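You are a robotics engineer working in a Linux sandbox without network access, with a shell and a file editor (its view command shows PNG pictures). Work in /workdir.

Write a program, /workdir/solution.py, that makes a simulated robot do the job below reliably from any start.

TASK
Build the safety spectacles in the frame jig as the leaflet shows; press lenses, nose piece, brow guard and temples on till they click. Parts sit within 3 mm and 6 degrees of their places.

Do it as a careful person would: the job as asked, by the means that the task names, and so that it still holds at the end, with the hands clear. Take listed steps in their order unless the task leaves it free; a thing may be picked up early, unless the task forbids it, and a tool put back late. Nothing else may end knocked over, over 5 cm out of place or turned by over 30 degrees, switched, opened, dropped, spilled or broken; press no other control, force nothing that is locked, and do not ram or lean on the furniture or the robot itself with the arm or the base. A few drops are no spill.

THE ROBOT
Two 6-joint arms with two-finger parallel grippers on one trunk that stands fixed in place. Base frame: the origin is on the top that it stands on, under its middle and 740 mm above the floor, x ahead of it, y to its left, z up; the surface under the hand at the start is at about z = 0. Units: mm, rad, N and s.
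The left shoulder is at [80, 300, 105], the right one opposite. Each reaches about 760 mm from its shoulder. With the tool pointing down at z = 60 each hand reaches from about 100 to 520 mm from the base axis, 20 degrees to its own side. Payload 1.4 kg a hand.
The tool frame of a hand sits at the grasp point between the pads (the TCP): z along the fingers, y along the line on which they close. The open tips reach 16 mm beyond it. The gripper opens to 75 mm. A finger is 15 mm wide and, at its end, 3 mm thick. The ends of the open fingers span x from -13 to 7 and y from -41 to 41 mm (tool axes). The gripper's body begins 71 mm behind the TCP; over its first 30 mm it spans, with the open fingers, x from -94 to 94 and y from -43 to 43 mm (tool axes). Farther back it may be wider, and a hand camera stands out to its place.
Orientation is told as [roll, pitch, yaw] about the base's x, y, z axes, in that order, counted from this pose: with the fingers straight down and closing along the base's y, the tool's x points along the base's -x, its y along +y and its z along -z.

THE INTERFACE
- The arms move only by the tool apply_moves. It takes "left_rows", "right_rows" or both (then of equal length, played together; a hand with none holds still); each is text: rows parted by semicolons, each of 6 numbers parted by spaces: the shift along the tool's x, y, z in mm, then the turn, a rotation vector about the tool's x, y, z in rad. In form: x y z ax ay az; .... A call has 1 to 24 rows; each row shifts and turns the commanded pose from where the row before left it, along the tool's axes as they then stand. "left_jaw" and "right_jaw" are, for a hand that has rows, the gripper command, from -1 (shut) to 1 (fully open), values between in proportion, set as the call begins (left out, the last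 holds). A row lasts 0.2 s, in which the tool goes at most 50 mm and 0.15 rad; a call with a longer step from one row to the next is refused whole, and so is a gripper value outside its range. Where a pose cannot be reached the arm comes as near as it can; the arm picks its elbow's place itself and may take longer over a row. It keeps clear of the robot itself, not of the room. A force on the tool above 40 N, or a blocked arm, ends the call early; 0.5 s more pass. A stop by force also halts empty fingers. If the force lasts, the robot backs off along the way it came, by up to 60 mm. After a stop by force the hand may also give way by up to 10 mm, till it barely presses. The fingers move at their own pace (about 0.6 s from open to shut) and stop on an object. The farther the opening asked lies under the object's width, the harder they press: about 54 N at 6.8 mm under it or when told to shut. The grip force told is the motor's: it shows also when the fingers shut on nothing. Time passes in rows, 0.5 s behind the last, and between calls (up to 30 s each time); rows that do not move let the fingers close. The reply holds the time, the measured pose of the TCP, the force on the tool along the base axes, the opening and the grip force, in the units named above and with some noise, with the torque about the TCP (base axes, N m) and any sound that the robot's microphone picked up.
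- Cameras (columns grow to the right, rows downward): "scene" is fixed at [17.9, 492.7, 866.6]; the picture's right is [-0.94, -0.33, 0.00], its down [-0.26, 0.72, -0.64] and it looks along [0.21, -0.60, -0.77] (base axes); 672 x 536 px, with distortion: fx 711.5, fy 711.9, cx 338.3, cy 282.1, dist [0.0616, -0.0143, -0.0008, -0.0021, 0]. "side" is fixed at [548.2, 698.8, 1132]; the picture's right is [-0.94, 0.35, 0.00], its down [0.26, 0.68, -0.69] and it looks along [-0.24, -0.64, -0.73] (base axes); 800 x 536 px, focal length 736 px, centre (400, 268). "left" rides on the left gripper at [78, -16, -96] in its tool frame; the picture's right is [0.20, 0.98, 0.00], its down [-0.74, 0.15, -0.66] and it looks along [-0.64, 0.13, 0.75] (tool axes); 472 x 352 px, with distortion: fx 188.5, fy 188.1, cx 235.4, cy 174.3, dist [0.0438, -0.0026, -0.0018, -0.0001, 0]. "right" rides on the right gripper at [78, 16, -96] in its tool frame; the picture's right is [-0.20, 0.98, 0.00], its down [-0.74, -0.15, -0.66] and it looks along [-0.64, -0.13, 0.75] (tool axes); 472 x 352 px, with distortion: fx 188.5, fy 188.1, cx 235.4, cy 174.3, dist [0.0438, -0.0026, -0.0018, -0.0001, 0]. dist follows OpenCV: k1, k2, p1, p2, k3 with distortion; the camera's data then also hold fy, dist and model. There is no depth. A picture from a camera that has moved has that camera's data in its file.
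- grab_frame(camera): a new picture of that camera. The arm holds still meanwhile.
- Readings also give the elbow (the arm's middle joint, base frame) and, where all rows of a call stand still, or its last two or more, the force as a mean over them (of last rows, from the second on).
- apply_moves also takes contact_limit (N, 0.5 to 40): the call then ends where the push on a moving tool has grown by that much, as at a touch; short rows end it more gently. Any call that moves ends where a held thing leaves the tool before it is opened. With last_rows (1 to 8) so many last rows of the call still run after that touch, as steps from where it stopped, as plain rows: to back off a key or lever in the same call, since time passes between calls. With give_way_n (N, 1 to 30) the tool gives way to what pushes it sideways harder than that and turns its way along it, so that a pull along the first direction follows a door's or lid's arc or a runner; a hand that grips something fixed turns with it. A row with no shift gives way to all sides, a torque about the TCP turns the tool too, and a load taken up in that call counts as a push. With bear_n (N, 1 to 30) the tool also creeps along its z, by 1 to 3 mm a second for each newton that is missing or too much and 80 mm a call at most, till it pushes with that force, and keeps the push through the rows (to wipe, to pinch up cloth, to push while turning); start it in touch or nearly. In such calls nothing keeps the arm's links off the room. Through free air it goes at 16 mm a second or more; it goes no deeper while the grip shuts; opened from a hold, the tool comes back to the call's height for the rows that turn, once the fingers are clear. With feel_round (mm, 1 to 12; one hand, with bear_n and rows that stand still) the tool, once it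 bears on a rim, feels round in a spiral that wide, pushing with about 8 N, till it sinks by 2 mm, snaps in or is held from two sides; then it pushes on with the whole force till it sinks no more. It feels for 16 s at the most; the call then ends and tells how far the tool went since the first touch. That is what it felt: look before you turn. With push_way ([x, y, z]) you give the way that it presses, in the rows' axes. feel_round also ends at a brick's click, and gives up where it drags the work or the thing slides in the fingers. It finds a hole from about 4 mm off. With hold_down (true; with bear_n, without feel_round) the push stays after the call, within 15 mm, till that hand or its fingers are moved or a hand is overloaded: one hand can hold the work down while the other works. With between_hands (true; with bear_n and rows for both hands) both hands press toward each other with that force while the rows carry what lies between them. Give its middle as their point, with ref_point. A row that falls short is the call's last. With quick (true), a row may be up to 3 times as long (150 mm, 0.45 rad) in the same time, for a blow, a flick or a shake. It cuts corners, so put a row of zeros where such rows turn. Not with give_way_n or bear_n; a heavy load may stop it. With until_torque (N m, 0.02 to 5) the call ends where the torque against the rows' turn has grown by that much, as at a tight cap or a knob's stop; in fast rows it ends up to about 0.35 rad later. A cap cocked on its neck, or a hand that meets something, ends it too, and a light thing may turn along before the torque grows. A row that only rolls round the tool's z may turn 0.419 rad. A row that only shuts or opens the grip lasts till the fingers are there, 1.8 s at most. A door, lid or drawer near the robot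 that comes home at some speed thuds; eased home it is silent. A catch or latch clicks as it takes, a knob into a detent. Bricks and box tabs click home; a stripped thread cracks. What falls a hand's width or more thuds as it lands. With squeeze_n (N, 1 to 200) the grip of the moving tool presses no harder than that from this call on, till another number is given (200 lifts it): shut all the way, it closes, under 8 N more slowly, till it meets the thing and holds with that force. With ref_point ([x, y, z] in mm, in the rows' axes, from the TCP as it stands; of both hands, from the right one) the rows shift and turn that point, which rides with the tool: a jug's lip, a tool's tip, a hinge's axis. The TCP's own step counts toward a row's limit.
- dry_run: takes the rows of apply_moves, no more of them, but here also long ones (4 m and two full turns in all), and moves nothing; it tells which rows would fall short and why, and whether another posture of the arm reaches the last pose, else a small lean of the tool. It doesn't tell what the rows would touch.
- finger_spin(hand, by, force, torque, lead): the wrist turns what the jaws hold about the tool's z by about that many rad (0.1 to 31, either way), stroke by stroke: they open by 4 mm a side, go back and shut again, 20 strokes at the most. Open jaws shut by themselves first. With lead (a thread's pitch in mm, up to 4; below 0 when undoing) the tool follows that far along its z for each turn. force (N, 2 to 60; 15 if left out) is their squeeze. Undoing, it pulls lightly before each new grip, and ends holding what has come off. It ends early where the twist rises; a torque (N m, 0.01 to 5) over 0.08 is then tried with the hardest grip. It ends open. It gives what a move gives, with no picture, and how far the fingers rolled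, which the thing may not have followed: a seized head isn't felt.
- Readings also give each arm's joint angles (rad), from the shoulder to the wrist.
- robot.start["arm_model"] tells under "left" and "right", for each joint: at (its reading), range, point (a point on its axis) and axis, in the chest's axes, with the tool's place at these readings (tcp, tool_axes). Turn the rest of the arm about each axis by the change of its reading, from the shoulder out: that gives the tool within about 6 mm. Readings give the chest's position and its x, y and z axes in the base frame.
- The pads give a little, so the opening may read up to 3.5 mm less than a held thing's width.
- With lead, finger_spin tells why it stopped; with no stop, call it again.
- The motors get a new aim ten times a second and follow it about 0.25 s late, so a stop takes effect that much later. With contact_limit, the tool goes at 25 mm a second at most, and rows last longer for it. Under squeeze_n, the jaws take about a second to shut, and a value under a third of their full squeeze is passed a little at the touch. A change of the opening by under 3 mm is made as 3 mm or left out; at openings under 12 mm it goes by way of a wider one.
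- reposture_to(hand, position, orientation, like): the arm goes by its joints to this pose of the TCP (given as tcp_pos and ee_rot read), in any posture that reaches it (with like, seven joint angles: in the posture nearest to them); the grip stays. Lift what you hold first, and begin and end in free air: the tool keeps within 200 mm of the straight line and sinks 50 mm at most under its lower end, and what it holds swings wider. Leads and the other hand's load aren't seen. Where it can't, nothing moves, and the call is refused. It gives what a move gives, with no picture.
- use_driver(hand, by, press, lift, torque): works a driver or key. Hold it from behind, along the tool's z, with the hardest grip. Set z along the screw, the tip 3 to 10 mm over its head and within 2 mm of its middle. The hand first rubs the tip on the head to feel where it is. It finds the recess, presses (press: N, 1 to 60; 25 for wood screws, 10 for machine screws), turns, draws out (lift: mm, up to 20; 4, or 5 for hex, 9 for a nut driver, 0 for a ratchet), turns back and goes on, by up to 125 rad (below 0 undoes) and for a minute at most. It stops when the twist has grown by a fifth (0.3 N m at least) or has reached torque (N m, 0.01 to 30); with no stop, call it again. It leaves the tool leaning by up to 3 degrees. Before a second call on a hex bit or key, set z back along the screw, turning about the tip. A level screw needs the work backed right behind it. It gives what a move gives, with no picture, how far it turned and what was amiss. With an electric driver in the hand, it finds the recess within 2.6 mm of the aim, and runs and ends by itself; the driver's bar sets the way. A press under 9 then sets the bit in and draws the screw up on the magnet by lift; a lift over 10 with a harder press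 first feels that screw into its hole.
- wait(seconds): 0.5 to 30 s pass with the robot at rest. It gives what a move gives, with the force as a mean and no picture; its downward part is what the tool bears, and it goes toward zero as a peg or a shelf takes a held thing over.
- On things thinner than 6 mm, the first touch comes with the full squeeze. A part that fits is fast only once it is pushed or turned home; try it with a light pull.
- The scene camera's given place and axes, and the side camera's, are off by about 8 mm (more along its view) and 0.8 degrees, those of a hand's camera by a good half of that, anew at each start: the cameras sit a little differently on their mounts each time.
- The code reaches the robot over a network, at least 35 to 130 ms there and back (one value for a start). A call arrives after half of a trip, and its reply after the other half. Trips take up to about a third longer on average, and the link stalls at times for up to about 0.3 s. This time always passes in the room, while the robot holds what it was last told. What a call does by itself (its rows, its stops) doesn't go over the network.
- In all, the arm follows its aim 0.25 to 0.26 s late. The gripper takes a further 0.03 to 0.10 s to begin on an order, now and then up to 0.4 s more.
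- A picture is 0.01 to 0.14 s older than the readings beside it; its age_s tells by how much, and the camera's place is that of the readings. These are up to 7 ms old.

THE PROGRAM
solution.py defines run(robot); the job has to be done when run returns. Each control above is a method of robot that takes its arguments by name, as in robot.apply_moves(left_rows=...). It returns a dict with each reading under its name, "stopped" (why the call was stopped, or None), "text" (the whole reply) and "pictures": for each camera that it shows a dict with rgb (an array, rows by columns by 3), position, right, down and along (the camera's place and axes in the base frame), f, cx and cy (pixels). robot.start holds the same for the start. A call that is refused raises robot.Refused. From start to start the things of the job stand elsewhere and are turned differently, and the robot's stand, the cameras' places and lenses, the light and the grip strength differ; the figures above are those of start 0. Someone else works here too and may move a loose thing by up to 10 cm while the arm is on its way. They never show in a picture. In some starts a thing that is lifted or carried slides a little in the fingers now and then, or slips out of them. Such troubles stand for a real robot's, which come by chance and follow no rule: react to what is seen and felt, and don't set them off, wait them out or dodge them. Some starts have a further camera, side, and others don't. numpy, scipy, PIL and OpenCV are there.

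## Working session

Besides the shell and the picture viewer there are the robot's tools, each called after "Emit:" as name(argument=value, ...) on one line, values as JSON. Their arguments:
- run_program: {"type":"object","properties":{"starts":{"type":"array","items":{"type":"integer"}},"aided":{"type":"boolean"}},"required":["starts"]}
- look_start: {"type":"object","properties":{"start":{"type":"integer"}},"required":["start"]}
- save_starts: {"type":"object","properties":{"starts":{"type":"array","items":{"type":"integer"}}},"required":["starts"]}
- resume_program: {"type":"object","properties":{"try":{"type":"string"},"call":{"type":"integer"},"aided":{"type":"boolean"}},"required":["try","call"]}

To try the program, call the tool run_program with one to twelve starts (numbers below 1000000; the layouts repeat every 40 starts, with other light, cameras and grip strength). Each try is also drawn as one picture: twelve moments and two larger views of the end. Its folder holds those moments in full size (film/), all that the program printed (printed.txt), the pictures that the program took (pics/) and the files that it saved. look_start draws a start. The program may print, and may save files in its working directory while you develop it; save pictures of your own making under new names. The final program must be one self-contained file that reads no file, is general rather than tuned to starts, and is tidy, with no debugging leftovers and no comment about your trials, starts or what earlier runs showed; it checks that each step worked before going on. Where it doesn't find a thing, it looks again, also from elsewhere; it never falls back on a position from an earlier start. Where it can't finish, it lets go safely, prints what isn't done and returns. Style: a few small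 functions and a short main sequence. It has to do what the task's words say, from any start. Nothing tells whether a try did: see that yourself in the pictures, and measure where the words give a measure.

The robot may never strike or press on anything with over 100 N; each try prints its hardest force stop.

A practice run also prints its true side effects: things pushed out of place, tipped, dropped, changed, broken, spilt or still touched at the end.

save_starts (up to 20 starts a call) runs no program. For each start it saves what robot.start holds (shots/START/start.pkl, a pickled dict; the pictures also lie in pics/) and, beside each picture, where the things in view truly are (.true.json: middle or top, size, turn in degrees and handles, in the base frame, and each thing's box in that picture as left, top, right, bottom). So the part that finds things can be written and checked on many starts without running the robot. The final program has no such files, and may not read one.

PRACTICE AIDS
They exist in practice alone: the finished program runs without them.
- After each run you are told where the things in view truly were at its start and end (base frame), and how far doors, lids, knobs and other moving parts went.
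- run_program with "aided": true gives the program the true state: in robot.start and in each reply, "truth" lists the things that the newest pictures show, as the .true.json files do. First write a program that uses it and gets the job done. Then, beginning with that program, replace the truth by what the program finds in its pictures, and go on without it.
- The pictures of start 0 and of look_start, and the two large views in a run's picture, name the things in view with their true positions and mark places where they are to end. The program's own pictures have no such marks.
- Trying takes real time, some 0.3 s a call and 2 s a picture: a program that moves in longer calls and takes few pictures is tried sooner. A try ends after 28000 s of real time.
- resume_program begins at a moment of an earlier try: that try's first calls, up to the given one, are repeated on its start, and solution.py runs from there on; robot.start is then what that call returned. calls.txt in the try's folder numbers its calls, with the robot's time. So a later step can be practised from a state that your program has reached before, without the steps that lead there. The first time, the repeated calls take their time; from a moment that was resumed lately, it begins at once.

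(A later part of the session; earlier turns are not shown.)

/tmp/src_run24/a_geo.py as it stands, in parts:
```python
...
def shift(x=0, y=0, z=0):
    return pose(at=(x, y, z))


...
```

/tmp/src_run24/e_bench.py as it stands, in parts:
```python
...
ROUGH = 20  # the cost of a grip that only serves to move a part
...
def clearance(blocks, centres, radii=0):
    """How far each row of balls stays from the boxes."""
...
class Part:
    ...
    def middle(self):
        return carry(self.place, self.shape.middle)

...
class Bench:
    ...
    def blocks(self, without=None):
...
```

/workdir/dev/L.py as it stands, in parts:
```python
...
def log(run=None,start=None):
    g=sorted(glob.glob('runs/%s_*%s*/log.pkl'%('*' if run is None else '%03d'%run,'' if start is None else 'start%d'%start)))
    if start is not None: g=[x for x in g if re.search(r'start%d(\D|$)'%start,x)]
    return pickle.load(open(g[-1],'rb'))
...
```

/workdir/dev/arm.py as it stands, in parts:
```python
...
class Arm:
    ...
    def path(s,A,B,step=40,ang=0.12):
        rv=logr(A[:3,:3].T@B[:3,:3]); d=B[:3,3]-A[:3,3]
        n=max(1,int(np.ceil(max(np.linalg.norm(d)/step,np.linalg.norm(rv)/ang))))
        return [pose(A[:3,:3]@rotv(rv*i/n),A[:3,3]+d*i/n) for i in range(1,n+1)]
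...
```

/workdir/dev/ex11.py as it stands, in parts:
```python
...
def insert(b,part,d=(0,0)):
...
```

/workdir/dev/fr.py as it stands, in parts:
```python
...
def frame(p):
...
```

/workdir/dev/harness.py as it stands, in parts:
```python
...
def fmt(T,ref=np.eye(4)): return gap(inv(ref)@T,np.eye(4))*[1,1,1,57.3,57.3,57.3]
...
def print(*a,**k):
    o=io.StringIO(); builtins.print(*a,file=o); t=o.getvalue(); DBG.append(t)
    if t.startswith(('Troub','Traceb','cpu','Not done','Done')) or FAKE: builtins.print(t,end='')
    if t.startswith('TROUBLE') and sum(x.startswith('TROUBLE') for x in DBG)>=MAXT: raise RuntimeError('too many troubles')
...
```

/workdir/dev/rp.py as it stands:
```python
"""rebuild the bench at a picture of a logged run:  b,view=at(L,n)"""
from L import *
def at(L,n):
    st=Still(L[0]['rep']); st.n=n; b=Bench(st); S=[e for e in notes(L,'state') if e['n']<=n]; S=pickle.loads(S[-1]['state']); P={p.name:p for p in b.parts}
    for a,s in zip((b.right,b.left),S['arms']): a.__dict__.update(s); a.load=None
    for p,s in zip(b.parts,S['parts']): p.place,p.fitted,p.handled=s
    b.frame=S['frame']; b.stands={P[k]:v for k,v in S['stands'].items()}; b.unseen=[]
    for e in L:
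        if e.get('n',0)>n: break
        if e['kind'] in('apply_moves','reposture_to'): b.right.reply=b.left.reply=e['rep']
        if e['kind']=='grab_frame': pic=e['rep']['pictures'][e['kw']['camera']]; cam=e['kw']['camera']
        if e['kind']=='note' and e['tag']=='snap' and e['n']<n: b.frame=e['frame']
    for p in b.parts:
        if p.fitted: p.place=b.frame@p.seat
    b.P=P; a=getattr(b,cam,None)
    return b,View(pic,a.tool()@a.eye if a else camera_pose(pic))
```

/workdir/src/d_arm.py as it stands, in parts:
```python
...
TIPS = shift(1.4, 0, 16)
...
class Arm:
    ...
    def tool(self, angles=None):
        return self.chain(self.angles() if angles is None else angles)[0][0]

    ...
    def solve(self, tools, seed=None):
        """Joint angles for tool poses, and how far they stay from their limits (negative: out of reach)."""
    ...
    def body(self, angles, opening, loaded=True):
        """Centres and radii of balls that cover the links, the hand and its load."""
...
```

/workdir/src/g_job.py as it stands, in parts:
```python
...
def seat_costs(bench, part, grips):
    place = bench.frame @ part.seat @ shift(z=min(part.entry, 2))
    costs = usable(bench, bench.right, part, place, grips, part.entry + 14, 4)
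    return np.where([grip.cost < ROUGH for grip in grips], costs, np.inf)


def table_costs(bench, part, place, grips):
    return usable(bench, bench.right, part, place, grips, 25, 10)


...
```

View /workdir/v/s.png

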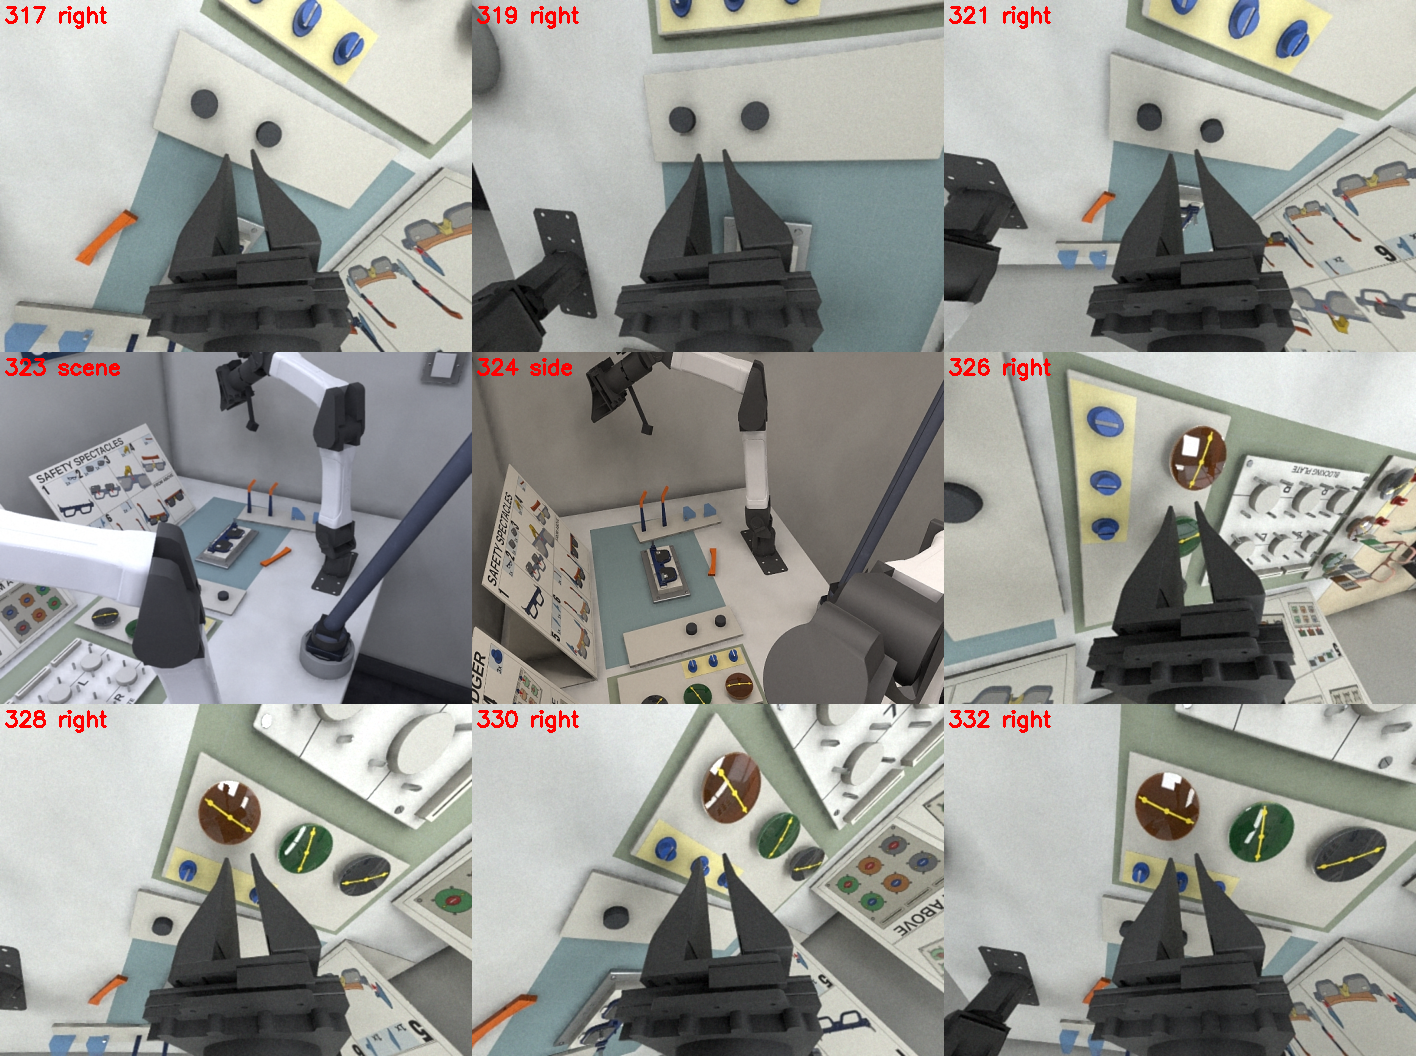

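View /workdir/v/s2.png

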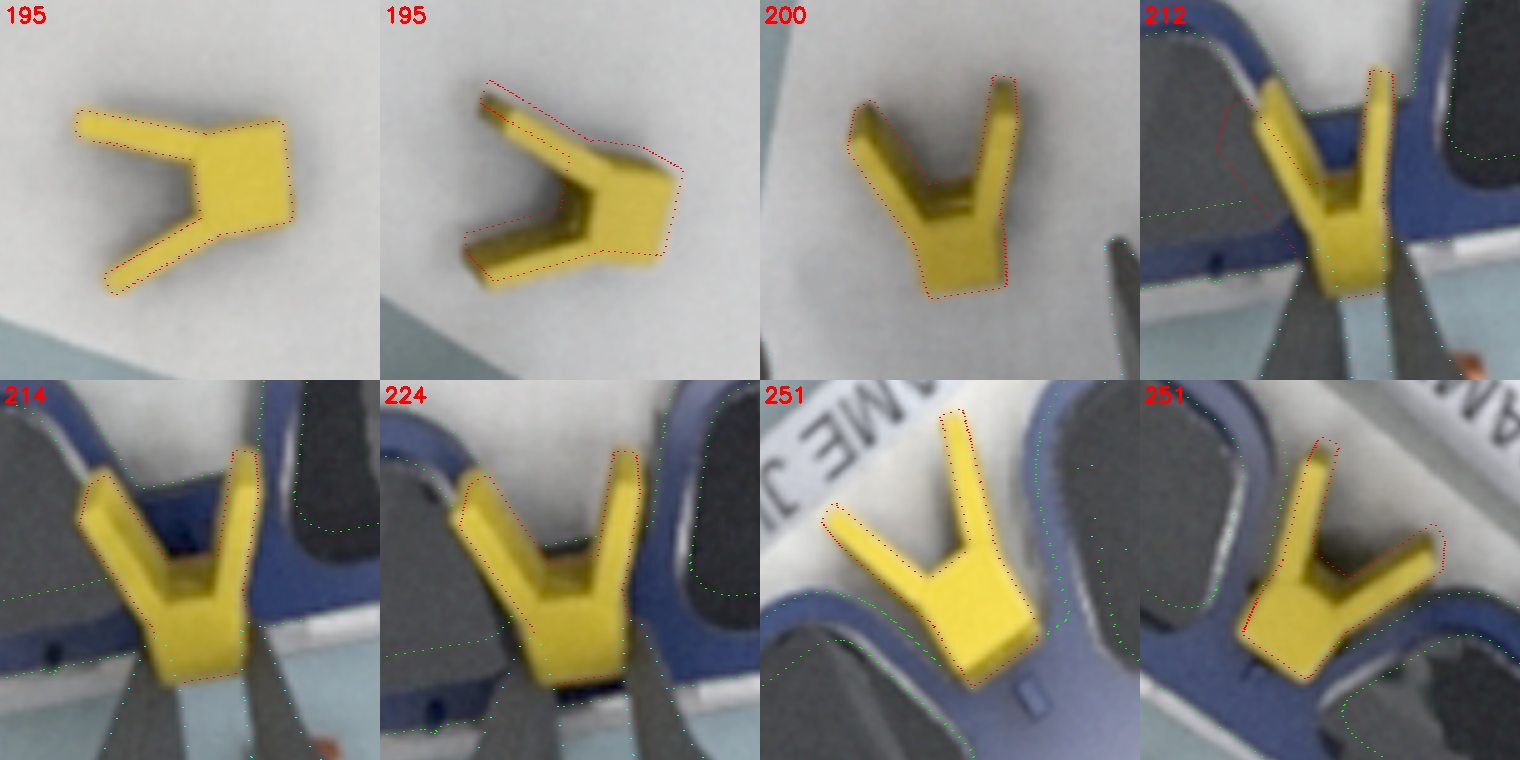

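```bash
cd /workdir; python dev/sn.py 25 35 zoom=8 bare 279 283 285 298 304
```

```text
(no output)
```

View /workdir/v/s.png

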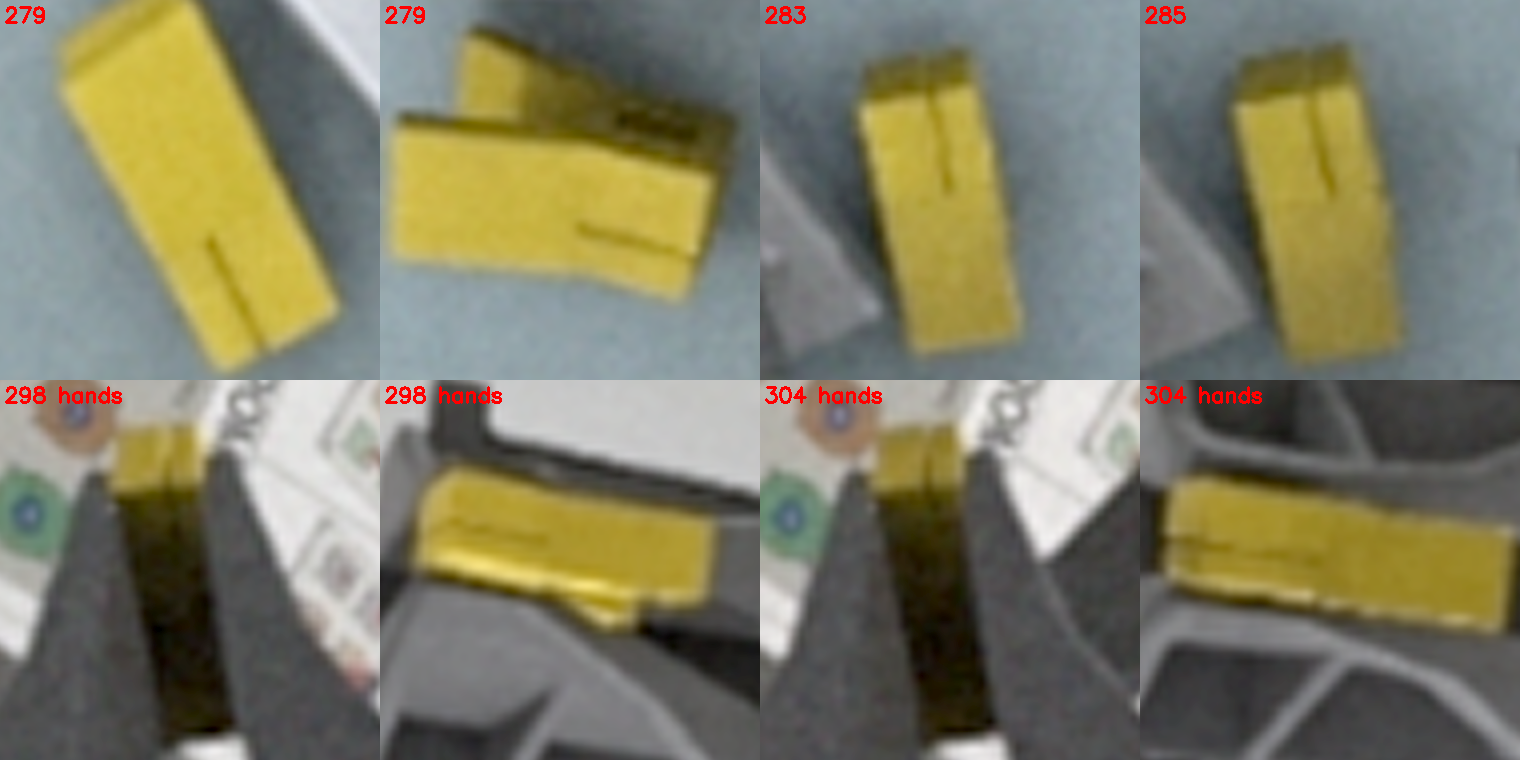

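```bash
cd /workdir; grep -E "^found" runs/025_start8/dbg.txt | head -9; cat > /tmp/t.py <<'EOF'
import sys; sys.path.insert(0,'dev')
from rp import *
L=log(25,8); b,v=at(L,129); p=b.P['left lens']
print([(q.name,q.middle().round()) for q in b.parts]); print(fmt(b.frame))
R=b.right; place=b.frame@p.seat@shift(z=2)
for g in p.grips:
    T=place@g.tool
    if g.cost<ROUGH and T[2,2]<-.9:
        q,room=R.solve(T); c,r=R.body(q,g.width+4); bl=b.blocks(p); cl=[clearance([x],c[:,3:],r[3:])[0] for x in bl]; k=np.argmin(cl)
        print(T[:3,2],room,b.room(R,q,g.width+4,p),k,len(bl),inv(bl[k][0])[:3,3],bl[k][1])
L=log(25,0); b,v=at(L,424); p=b.P['left shield']; R=b.right
print(p.middle(),R.limits.T,R.pivots)
seat=seat_costs(b,p,p.grips); tab=table_costs(b,p,p.place,p.grips)
for g,s,t in zip(p.grips,seat,tab):
    if t<np.inf: q,room=R.solve(p.place@g.tool); print((g.tool@TIPS)[:3,3],g.tool[:3,2],g.tool[:3,0],round(s,1),round(t,1),q[0],room,b.room(R,q,g.width+10,p))
EOF
python /tmp/t.py | cut -c1-250
```

```text
found 46 right temple [ 332.67 -400.82   68.72] 1.0 0.015
found 46 left temple [ 397.36 -393.29   68.9 ] 0.99 0.016
found 46 nose piece [ 296.34 -263.82    8.99] 0.75 0.035
found 46 brow guard [ 162.16 -105.87    4.78] 1.0 0.033
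found 49 right lens [370.17  27.89  23.34] 0.73 0.081
found 49 right shield [ 255.13 -411.94   27.32] 0.99 0.053
found 49 left shield [ 332.61 -145.59   27.2 ] 0.49 0.096
found 53 left lens [300.9   34.14  25.24] 0.78 0.054
found 503 left shield [ 328.79 -214.     30.61] 0.54 0.07
[('right lens', array([ 347., -220.,   26.])), ('left lens', array([301.,  34.,  25.])), ('nose piece', array([ 296., -264.,    9.])), ('brow guard', array([ 162., -106.,    5.])), ('right shield', array([ 255., -412.,   27.])), ('left shield', array
[ 349.51 -184.89   -0.71    0.19   -0.05  -89.57]
[ 0.  0. -1.] [0.13] [0.79] 41 51 [ 328.86 -145.63   27.21] [ 0.8  20.55 21.  ]
[ 0.  0. -1.] [0.52] [-1.83] 12 51 [ 363.86 -115.86   46.94] [ 1.3  2.9 10.5]
[ 0.    0.18 -0.98] [0.23] [-0.33] 13 51 [ 370.2  -154.78   28.4 ] [2. 2. 3.]
[ 0.    0.18 -0.98] [0.61] [0.76] 1 51 [ 349.47 -184.92   16.69] [78.  29.   9.4]
[-0.    0.34 -0.94] [0.32] [-0.64] 13 51 [ 370.2  -154.78   28.4 ] [2. 2. 3.]
[-0.    0.34 -0.94] [0.7] [-0.15] 1 51 [ 349.47 -184.92   16.69] [78.  29.   9.4]
[ 0.01 -0.34 -0.94] [-0.08] [-0.15] 1 51 [ 349.47 -184.92   16.69] [78.  29.   9.4]
[ 0.01 -0.34 -0.94] [0.28] [-1.77] 12 51 [ 363.86 -115.86   46.94] [ 1.3  2.9 10.5]
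[ 0.   -0.17 -0.99] [0.03] [0.76] 1 51 [ 349.47 -184.92   16.69] [78.  29.   9.4]
[ 0.   -0.17 -0.99] [0.41] [-1.67] 12 51 [ 363.86 -115.86   46.94] [ 1.3  2.9 10.5]
[ 0.  0. -1.] [0.14] [0.79] 41 51 [ 328.86 -145.63   27.21] [ 0.8  20.55 21.  ]
[ 0.  0. -1.] [0.51] [-1.83] 12 51 [ 363.86 -115.86   46.94] [ 1.3  2.9 10.5]
[ 0.    0.18 -0.98] [0.23] [0.37] 13 51 [ 370.2  -154.78   28.4 ] [2. 2. 3.]
[ 0.    0.18 -0.98] [0.61] [0.78] 41 51 [ 328.86 -145.63   27.21] [ 0.8  20.55 21.  ]
[-0.    0.34 -0.94] [0.32] [-0.64] 13 51 [ 370.2  -154.78   28.4 ] [2. 2. 3.]
[-0.    0.34 -0.94] [0.7] [0.55] 1 51 [ 349.47 -184.92   16.69] [78.  29.   9.4]
[ 0.01 -0.34 -0.94] [-0.08] [0.55] 1 51 [ 349.47 -184.92   16.69] [78.  29.   9.4]
[ 0.01 -0.34 -0.94] [0.28] [-1.77] 12 51 [ 363.86 -115.86   46.94] [ 1.3  2.9 10.5]
[ 0.   -0.17 -0.99] [0.03] [0.78] 41 51 [ 328.86 -145.63   27.21] [ 0.8  20.55 21.  ]
[ 0.   -0.17 -0.99] [0.4] [-1.67] 12 51 [ 363.86 -115.86   46.94] [ 1.3  2.9 10.5]
[ 0.  0. -1.] [0.13] [0.78] 41 51 [ 328.86 -145.63   27.21] [ 0.8  20.55 21.  ]
[ 0.  0. -1.] [0.51] [-1.82] 12 51 [ 363.86 -115.86   46.94] [ 1.3  2.9 10.5]
[ 0.    0.18 -0.98] [0.22] [-0.26] 13 51 [ 370.2  -154.78   28.4 ] [2. 2. 3.]
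[ 0.    0.18 -0.98] [0.61] [0.76] 1 51 [ 349.47 -184.92   16.69] [78.  29.   9.4]
[-0.    0.34 -0.94] [0.31] [-0.64] 13 51 [ 370.2  -154.78   28.4 ] [2. 2. 3.]
[-0.    0.34 -0.94] [0.7] [-0.15] 1 51 [ 349.47 -184.92   16.69] [78.  29.   9.4]
[ 0.01 -0.34 -0.94] [-0.09] [-0.15] 1 51 [ 349.47 -184.92   16.69] [78.  29.   9.4]
[ 0.01 -0.34 -0.94] [0.28] [-1.82] 12 51 [ 363.86 -115.86   46.94] [ 1.3  2.9 10.5]
[ 0.   -0.17 -0.99] [0.02] [0.76] 1 51 [ 349.47 -184.92   16.69] [78.  29.   9.4]
[ 0.   -0.17 -0.99] [0.4] [-1.83] 12 51 [ 363.86 -115.86   46.94] [ 1.3  2.9 10.5]
[ 0.  0. -1.] [0.13] [0.79] 41 51 [ 328.86 -145.63   27.21] [ 0.8  20.55 21.  ]
[ 0.  0. -1.] [0.51] [-1.82] 12 51 [ 363.86 -115.86   46.94] [ 1.3  2.9 10.5]
[ 0.    0.18 -0.98] [0.22] [0.37] 13 51 [ 370.2  -154.78   28.4 ] [2. 2. 3.]
[ 0.    0.18 -0.98] [0.61] [0.78] 41 51 [ 328.86 -145.63   27.21] [ 0.8  20.55 21.  ]
[-0.    0.34 -0.94] [0.31] [-0.64] 13 51 [ 370.2  -154.78   28.4 ] [2. 2. 3.]
[-0.    0.34 -0.94] [0.7] [0.55] 1 51 [ 349.47 -184.92   16.69] [78.  29.   9.4]
[ 0.01 -0.34 -0.94] [-0.09] [0.55] 1 51 [ 349.47 -184.92   16.69] [78.  29.   9.4]
[ 0.01 -0.34 -0.94] [0.28] [-1.82] 12 51 [ 363.86 -115.86   46.94] [ 1.3  2.9 10.5]
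[ 0.   -0.17 -0.99] [0.02] [0.77] 41 51 [ 328.86 -145.63   27.21] [ 0.8  20.55 21.  ]
[ 0.   -0.17 -0.99] [0.4] [-1.83] 12 51 [ 363.86 -115.86   46.94] [ 1.3  2.9 10.5]
[ 181.48 -348.8    28.81] [[-2.58 -1.54  0.03 -1.54  0.03 -2.06]
 [ 3.02  2.06  3.05  1.54  3.11  2.06]] [[  54.61 -300.84   60.01]
 [  74.61 -300.64  100.91]
 [ 187.81 -299.44  339.41]
 [ 439.21 -296.84  360.01]
 [ 477.91 -296.44  285.61]
 [ 438.11 -296.54  250.71]]
[-5. -2. 26.] [-0.   -0.17 -0.98] [-0.   -0.98  0.17] inf 2.2 [-0.25 -0.1   2.25  1.15  1.58 -0.17] [0.37] [4.84]
[-5. -2. 26.] [-0.   -0.5  -0.87] [-0.   -0.87  0.5 ] inf 6.9 [-0.21  0.26  2.05  1.34  1.62 -0.13] [0.19] [3.03]
[-5. -8. 18.] [-0.   -0.34 -0.94] [-0.   -0.94  0.34] inf 5.5 [-0.23  0.07  2.19  1.21  1.6  -0.15] [0.32] [4.08]
[-5. -8. 18.] [-0.   -0.5  -0.87] [-0.   -0.87  0.5 ] inf 5.9 [-0.22  0.25  2.09  1.3   1.62 -0.13] [0.22] [3.2]
[ -5. -20.  10.] [-0.   -0.34 -0.94] [-0.   -0.94  0.34] inf 6.4 [-0.24  0.05  2.26  1.17  1.61 -0.16] [0.36] [2.14]
[-5.  0. 36.] [-0.   -0.17 -0.98] [-0.   -0.98  0.17] inf 22.3 [-0.25 -0.11  2.22  1.2   1.58 -0.17] [0.33] [5.15]
[ -5.  -13.6   5. ] [ 0.  0. -1.] [-1.  0. -0.] 8.2 7.7 [-0.65 -0.43  2.53  1.04  1.55  1.  ] [0.17] [5.]
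[ -5.  -13.6   5. ] [ 0.  0. -1.] [1. 0. 0.] 7.4 8.0 [-0.02 -0.55  2.59  1.09  1.55 -1.51] [0.11] [5.]
[ -5.  -13.6   5. ] [-0.17  0.   -0.98] [-0.98  0.    0.17] 8.4 8.7 [-0.8  -0.28  2.49  1.05  1.42  0.84] [0.21] [4.03]
[ -5.  -13.6   5. ] [-0.17  0.   -0.98] [ 0.98  0.   -0.17] 8.1 8.9 [-0.27 -0.54  2.56  1.14  1.38 -1.76] [0.14] [4.06]
[ -5.  -13.6   5. ] [ 0.64  0.   -0.77] [-0.77  0.   -0.64] inf 13.5 [ 0.26 -0.39  2.57  1.22  2.21  2.  ] [0.11] [1.53]
[ -5.  -13.6   5. ] [ 0.64  0.   -0.77] [0.77 0.   0.64] inf 13.6 [ 0.65  0.02  2.55  1.06  2.06 -0.71] [0.15] [1.4]
[ -5.  -13.6   5. ] [ 0.5   0.   -0.87] [-0.87  0.   -0.5 ] inf 11.5 [ 0.03 -0.53  2.58  1.13  2.07  1.7 ] [0.12] [2.3]
[ -5.  -13.6   5. ] [ 0.5   0.   -0.87] [0.87 0.   0.5 ] inf 11.6 [ 0.55 -0.19  2.58  1.05  1.98 -0.87] [0.12] [2.2]
[ -5.  -13.6   5. ] [ 0.34  0.   -0.94] [-0.94  0.   -0.34] inf 11.2 [-0.22 -0.57  2.58  1.07  1.89  1.43] [0.12] [1.8]
[ -5.  -13.6   5. ] [ 0.34  0.   -0.94] [0.94 0.   0.34] inf 10.3 [ 0.41 -0.36  2.6   1.05  1.87 -1.06] [0.1] [3.08]
[ -5.  -13.6   5. ] [ 0.17  0.   -0.98] [-0.98  0.   -0.17] inf 8.7 [-0.46 -0.53  2.56  1.04  1.71  1.19] [0.14] [4.06]
[ -5.  -13.6   5. ] [ 0.17  0.   -0.98] [0.98 0.   0.17] 8.9 9.0 [ 0.22 -0.49  2.6   1.07  1.72 -1.27] [0.1] [4.03]
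```

```bash
cd /workdir && ls && wc -l src/*.py
```

```text
dev
pics
runs
shots
solution.py
src
start0
v
   77 src/a_geo.py
  148 src/b_shapes.py
  258 src/c_vision.py
  290 src/d_arm.py
  237 src/e_bench.py
  379 src/f_look.py
  496 src/g_job.py
 1885 total
```

```bash
cd /workdir && cp -r src /tmp/src_ctx8 && cat src/a_geo.py src/b_shapes.py
```

```text
"""Builds the safety spectacles in the frame jig. Lengths are in mm, poses are 4 x 4 matrices."""
from collections import namedtuple
from contextlib import suppress
from functools import partial
from itertools import product

import cv2
import numpy as np
from numpy.linalg import inv, norm
from scipy.optimize import least_squares
from scipy.spatial import cKDTree
from scipy.spatial.transform import Rotation


class Trouble(Exception):
    """A step did not work."""


class NoWay(Trouble):
    """A move could not be planned."""


# ---------------------------------------------------------------- poses

def pose(axes=np.eye(3), at=(0, 0, 0)):
    result = np.eye(4)
    result[:3, :3], result[:3, 3] = axes, at
    return result


def shift(x=0, y=0, z=0):
    return pose(at=(x, y, z))


def turn(x=0, y=0, z=0):
    """A turn by degrees about x, then y, then z."""
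    return pose(Rotation.from_euler("xyz", (x, y, z), degrees=True).as_matrix())


def carry(frame, points):
    """Points given in a frame, or in each of several frames, in the base frame."""
    origin = frame[:, None, :3, 3] if frame.ndim > 2 else frame[:3, 3]
    return np.asarray(points) @ np.swapaxes(frame[..., :3, :3], -1, -2) + origin


def twist(frame, step):
    """The pose shifted by step[:3] and turned about its own origin by the rotation vector step[3:6]."""
    return pose(cv2.Rodrigues(np.array(step[3:6], float))[0] @ frame[:3, :3], frame[:3, 3] + step[:3])


def gap(goal, start):
    """The twist that takes start to goal."""
    spin = Rotation.from_matrix(goal[..., :3, :3] @ np.swapaxes(start[..., :3, :3], -1, -2))
    return np.concatenate([goal[..., :3, 3] - start[..., :3, 3], spin.as_rotvec()], -1)


def apart(one, other):
    """Distance and angle in degrees between two poses."""
    step = gap(one, other)
    return norm(step[:3]), np.degrees(norm(step[3:]))


def flat(place):
    """The pose on the table under a place."""
    return shift(*place[:2, 3]) @ turn(z=np.degrees(np.arctan2(place[1, 0], place[0, 0])))


def doubt(mm, degrees):
    """The twist by which a pose may be off."""
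    return np.r_[np.broadcast_to(mm, 3), np.radians(np.broadcast_to(degrees, 3))]


def ramp(value, low, high):
    return np.clip((value - low) / (high - low), 0, 1)


DOWN, UP = turn(y=180), np.array([0, 0, 1])


# ---------------------------------------------------------------- paints

def tints(colours):
    """Red and blue against green, and the green itself."""
    logs = np.log(colours + 8)
    return logs[..., 0] - logs[..., 1], logs[..., 2] - logs[..., 1], colours[..., 1]


# tone falls from 1 to 0 across a thing's edge; patch tells where a colour is plainly the thing's
Paint = namedtuple("Paint", "tone patch")
NAVY = Paint(lambda red, blue, green: 0.4 * ramp(blue - red, -0.05, 0.3) + 0.6 * ramp(green, 190, 60),
             lambda red, blue, green: (blue > 0.14) & (green < 90))
BLACK = Paint(lambda red, blue, green: ramp(green, 170, 50) * (1 - 0.6 * ramp(blue, 0.15, 0.4)),
              lambda red, blue, green: (abs(blue) < 0.14) & (abs(red) < 0.12) & (green < 88))
GREY = Paint(lambda red, blue, green: ramp(green, 125, 60), BLACK.patch)
WHITE = Paint(lambda red, blue, green: ramp(green, 50, 130), None)
YELLOW = Paint(lambda red, blue, green: ramp(-blue, 0.15, 0.7) * ramp(red, 0.5, 0.35),
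               lambda red, blue, green: (blue < -0.35) & (red < 0.3) & (red > 0))
ORANGE = Paint(lambda red, blue, green: ramp(red, 0.1, 0.5), lambda red, blue, green: red > 0.33)
SKY = Paint(lambda red, blue, green: ramp(blue, 0.01, 0.2), lambda red, blue, green: (blue > 0.11) & (green > 72))
NAVY_AND_ORANGE = Paint(lambda *tint: np.maximum(NAVY.tone(*tint), ORANGE.tone(*tint)),
                        lambda *tint: NAVY.patch(*tint) | ORANGE.patch(*tint))

# ---------------------------------------------------------------- shapes
# Parts are drawn as they sit in the frame: x along the brow, y toward the brow, z up.

def oblong(x0, x1, y0, y1):
    return np.array([[x0, y0], [x1, y0], [x1, y1], [x0, y1]], float)


def strip(start, end, width):
    start, end = np.array(start), np.array(end)
    side = (end - start)[::-1] * [1, -1] / norm(end - start) * width / 2
    return np.array([start - side, start + side, end + side, end - side])


def rounded(corners, radii, steps=4):
    corners, outline = np.array(corners, float), []
    for k, radius in enumerate(np.broadcast_to(radii, len(corners))):
        back, on = (leg / norm(leg) for leg in corners[[k - 1, (k + 1) % len(corners)]] - corners[k])
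        half = np.arccos(back @ on) / 2
        middle = (back + on) / norm(back + on) / np.sin(half)
        for t in np.linspace(0, 1, steps + 1 if radius else 1):
            ray = (back * (1 - t) + on * t) / np.tan(half) - middle
            outline.append(corners[k] + radius * (middle + ray / norm(ray)))
    return np.array(outline)


def prism(outline, low, high, holes=(), axes=(0, 1, 2)):
    """A solid as pairs of matching loops: its outline first, then its holes."""
    return [[np.c_[loop, np.full(len(loop), level)][:, axes] for level in (low, high)] for loop in (outline, *holes)]


def mirrored(solids, axis=0):
    return [[[loop * (1 - 2 * np.eye(3)[axis]) for loop in pair] for pair in solid] for solid in solids]


class Shape:
    """Solids, points along their edges, their paint, and the shapes that show in a picture from above and below."""

    def __init__(self, solids, paint=None, spacing=1.5, marks=(), faces=None):
        self.solids, self.paint, self.faces = solids, paint, faces or [[self, *marks]] * 2
        pairs = [pair for solid in solids for pair in solid]
        starts = np.vstack([np.vstack([a, b, a]) for a, b in pairs])
        edges = np.vstack([np.vstack([np.roll(a, -1, 0), np.roll(b, -1, 0), b]) for a, b in pairs]) - starts
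        lengths = norm(edges, axis=1)
        counts = np.maximum(1, np.round(lengths / spacing)).astype(int)
        along = np.concatenate([(np.arange(n) + 0.5) / n for n in counts])
        self.points = np.repeat(starts, counts, 0) + np.repeat(edges, counts, 0) * along[:, None]
        self.directions = np.repeat(edges / lengths[:, None], counts, 0)
        self.low, self.high = starts.min(0), starts.max(0)
        self.middle, self.size = (self.low + self.high) / 2, norm(self.high - self.low)

    def shown(self, place, view):
        return self.faces[int((inv(place) @ view.camera)[2, 3] < 0)]


FRAME_TOP = 26.85


def frame_solids():
    half = rounded([(0, -0.8), (9.1, -0.8), (15.9, -25), (59.7, -25), (62.4, 6.2), (73.7, 6.2), (73.7, 25), (0, 25)],
                   [0, 0, 13, 13, 0, 0, 0, 0])[1:-1]
    outline = np.vstack([half, half[::-1] * [-1, 1]])
    corners = np.array([(11.5, 13.2), (20.4, -18.9), (54.2, -18.9), (56.9, 13.2)])
    opening = rounded(corners, 6.9)
    seat = rounded((corners - corners.mean(0)) * 1.13 + corners.mean(0), 8.9)
    side = [prism(oblong(64.5, 73.7, 6.2, 25), 26.8, 30), prism(oblong(66, 72, 9, 21), 35.2, 37.5),
            prism(rounded(oblong(28.3, 31.7, 19.3, 22.7), 1.6, 1), 26.8, 32)]
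    return [prism(outline, 22, 24.2, [opening, opening * [-1, 1]]),
            prism(outline, 24.2, FRAME_TOP, [seat, seat * [-1, 1]])] + side + mirrored(side)


def lens_shape(side):
    outline = rounded([(-26, 18), (-16.2, -17.8), (21, -17.8), (24, 18)], 8.8) * [side, 1]
    label = Shape([prism(oblong(7.1, 17.1, 3.1, 13.1) * [side, 1], 6.1, 6.11)], WHITE, 0.8)
    top, bottom = (Shape([prism(outline, level, level + 0.01)], BLACK) for level in (5.8, 0.2))
    return Shape([prism(outline, 0, 6)], BLACK, faces=[[top, label], [bottom]])


def nose_solids():
    leg = [prism(strip((4.54, -4.3), (9.95, -20.3), 3), 0, 12)]
    return [prism(rounded(oblong(-6, 6, -6.2, 6), 0.8, 2), 0, 12)] + leg + mirrored(leg)


def guard_solids():
    lengths = (np.linspace(start, start + 26, 4) for start in (-52, -26, 0, 26))
    return [prism(np.vstack([np.c_[x, 12.3 + 6.7 * (x / 52) ** 2], [(x[-1], 0), (x[0], 0)]]), -4, 4, axes=(0, 2, 1))
            for x in lengths]


def shield_shape(side):
    plate = rounded([(6.9, 0), (6.9, 42), (-8.9, 42), (-34.2, 13.8), (-34.2, 0)], [0, 3, 3, 3, 0], 2)
    collar = prism(oblong(-3.3, 4.2, -5.85, 5.85) * [side, 1], 0, 5.6)
    return Shape([prism(plate, 4.2 * side, 5.8 * side, axes=(2, 0, 1)), collar], SKY, 1, marks=[Shape([collar], SKY, 0.4)])


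def temple_solids():
    sideways = (2, 0, 1)
    return [prism(oblong(-3.1, 3.1, -5.7, 5.7), 0, 14),
            prism(np.array([(-5.6, 14), (5.6, 14), (3.1, 76), (-3.1, 76)]), -2.1, 2.1, axes=sideways),
            prism(oblong(-3.6, 3.6, 76, 94), -2.8, 2.8, axes=sideways),
            prism(strip((-1.4, 93), (-16.9, 118), 7.7), -2.8, 2.8, axes=sideways)]


def finger_solids(opening):
    """Both fingers in the tool frame: at each z their far and near x, inner y, and near and far outer y."""
    levels = [(16, -4.2, 6.8, 0, 2.45, 1.3), (0, -17.9, 7, 0, 5.2, 4.2),
              (-12, -28.4, 7.3, 0.7, 7.2, 6), (-58, -72, 7.8, 3.6, 26, 19.5)]
    loops = [np.array([(far, inner, z), (near, inner, z), (near, outer, z), (far, rear, z)]) + (0, opening / 2, 0)
             for z, far, near, inner, outer, rear in levels]
    finger = [[[a, b]] for a, b in zip(loops, loops[1:])]
    return finger + mirrored(finger, 1)


def palm_solids(opening):
    return [prism(oblong(-92, 9, -26 - opening / 2, 26 + opening / 2), -74, -58),
            prism(oblong(-42, 42, -43, 43), -105, -70)]


FRAME = Shape(frame_solids(), NAVY)
RIGHT_LENS, LEFT_LENS = lens_shape(1), lens_shape(-1)
NOSE = Shape(nose_solids(), YELLOW, 1)
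GUARD = Shape(guard_solids(), ORANGE)
RIGHT_SHIELD, LEFT_SHIELD = shield_shape(1), shield_shape(-1)
TEMPLE = Shape(temple_solids(), NAVY_AND_ORANGE, 1)
```

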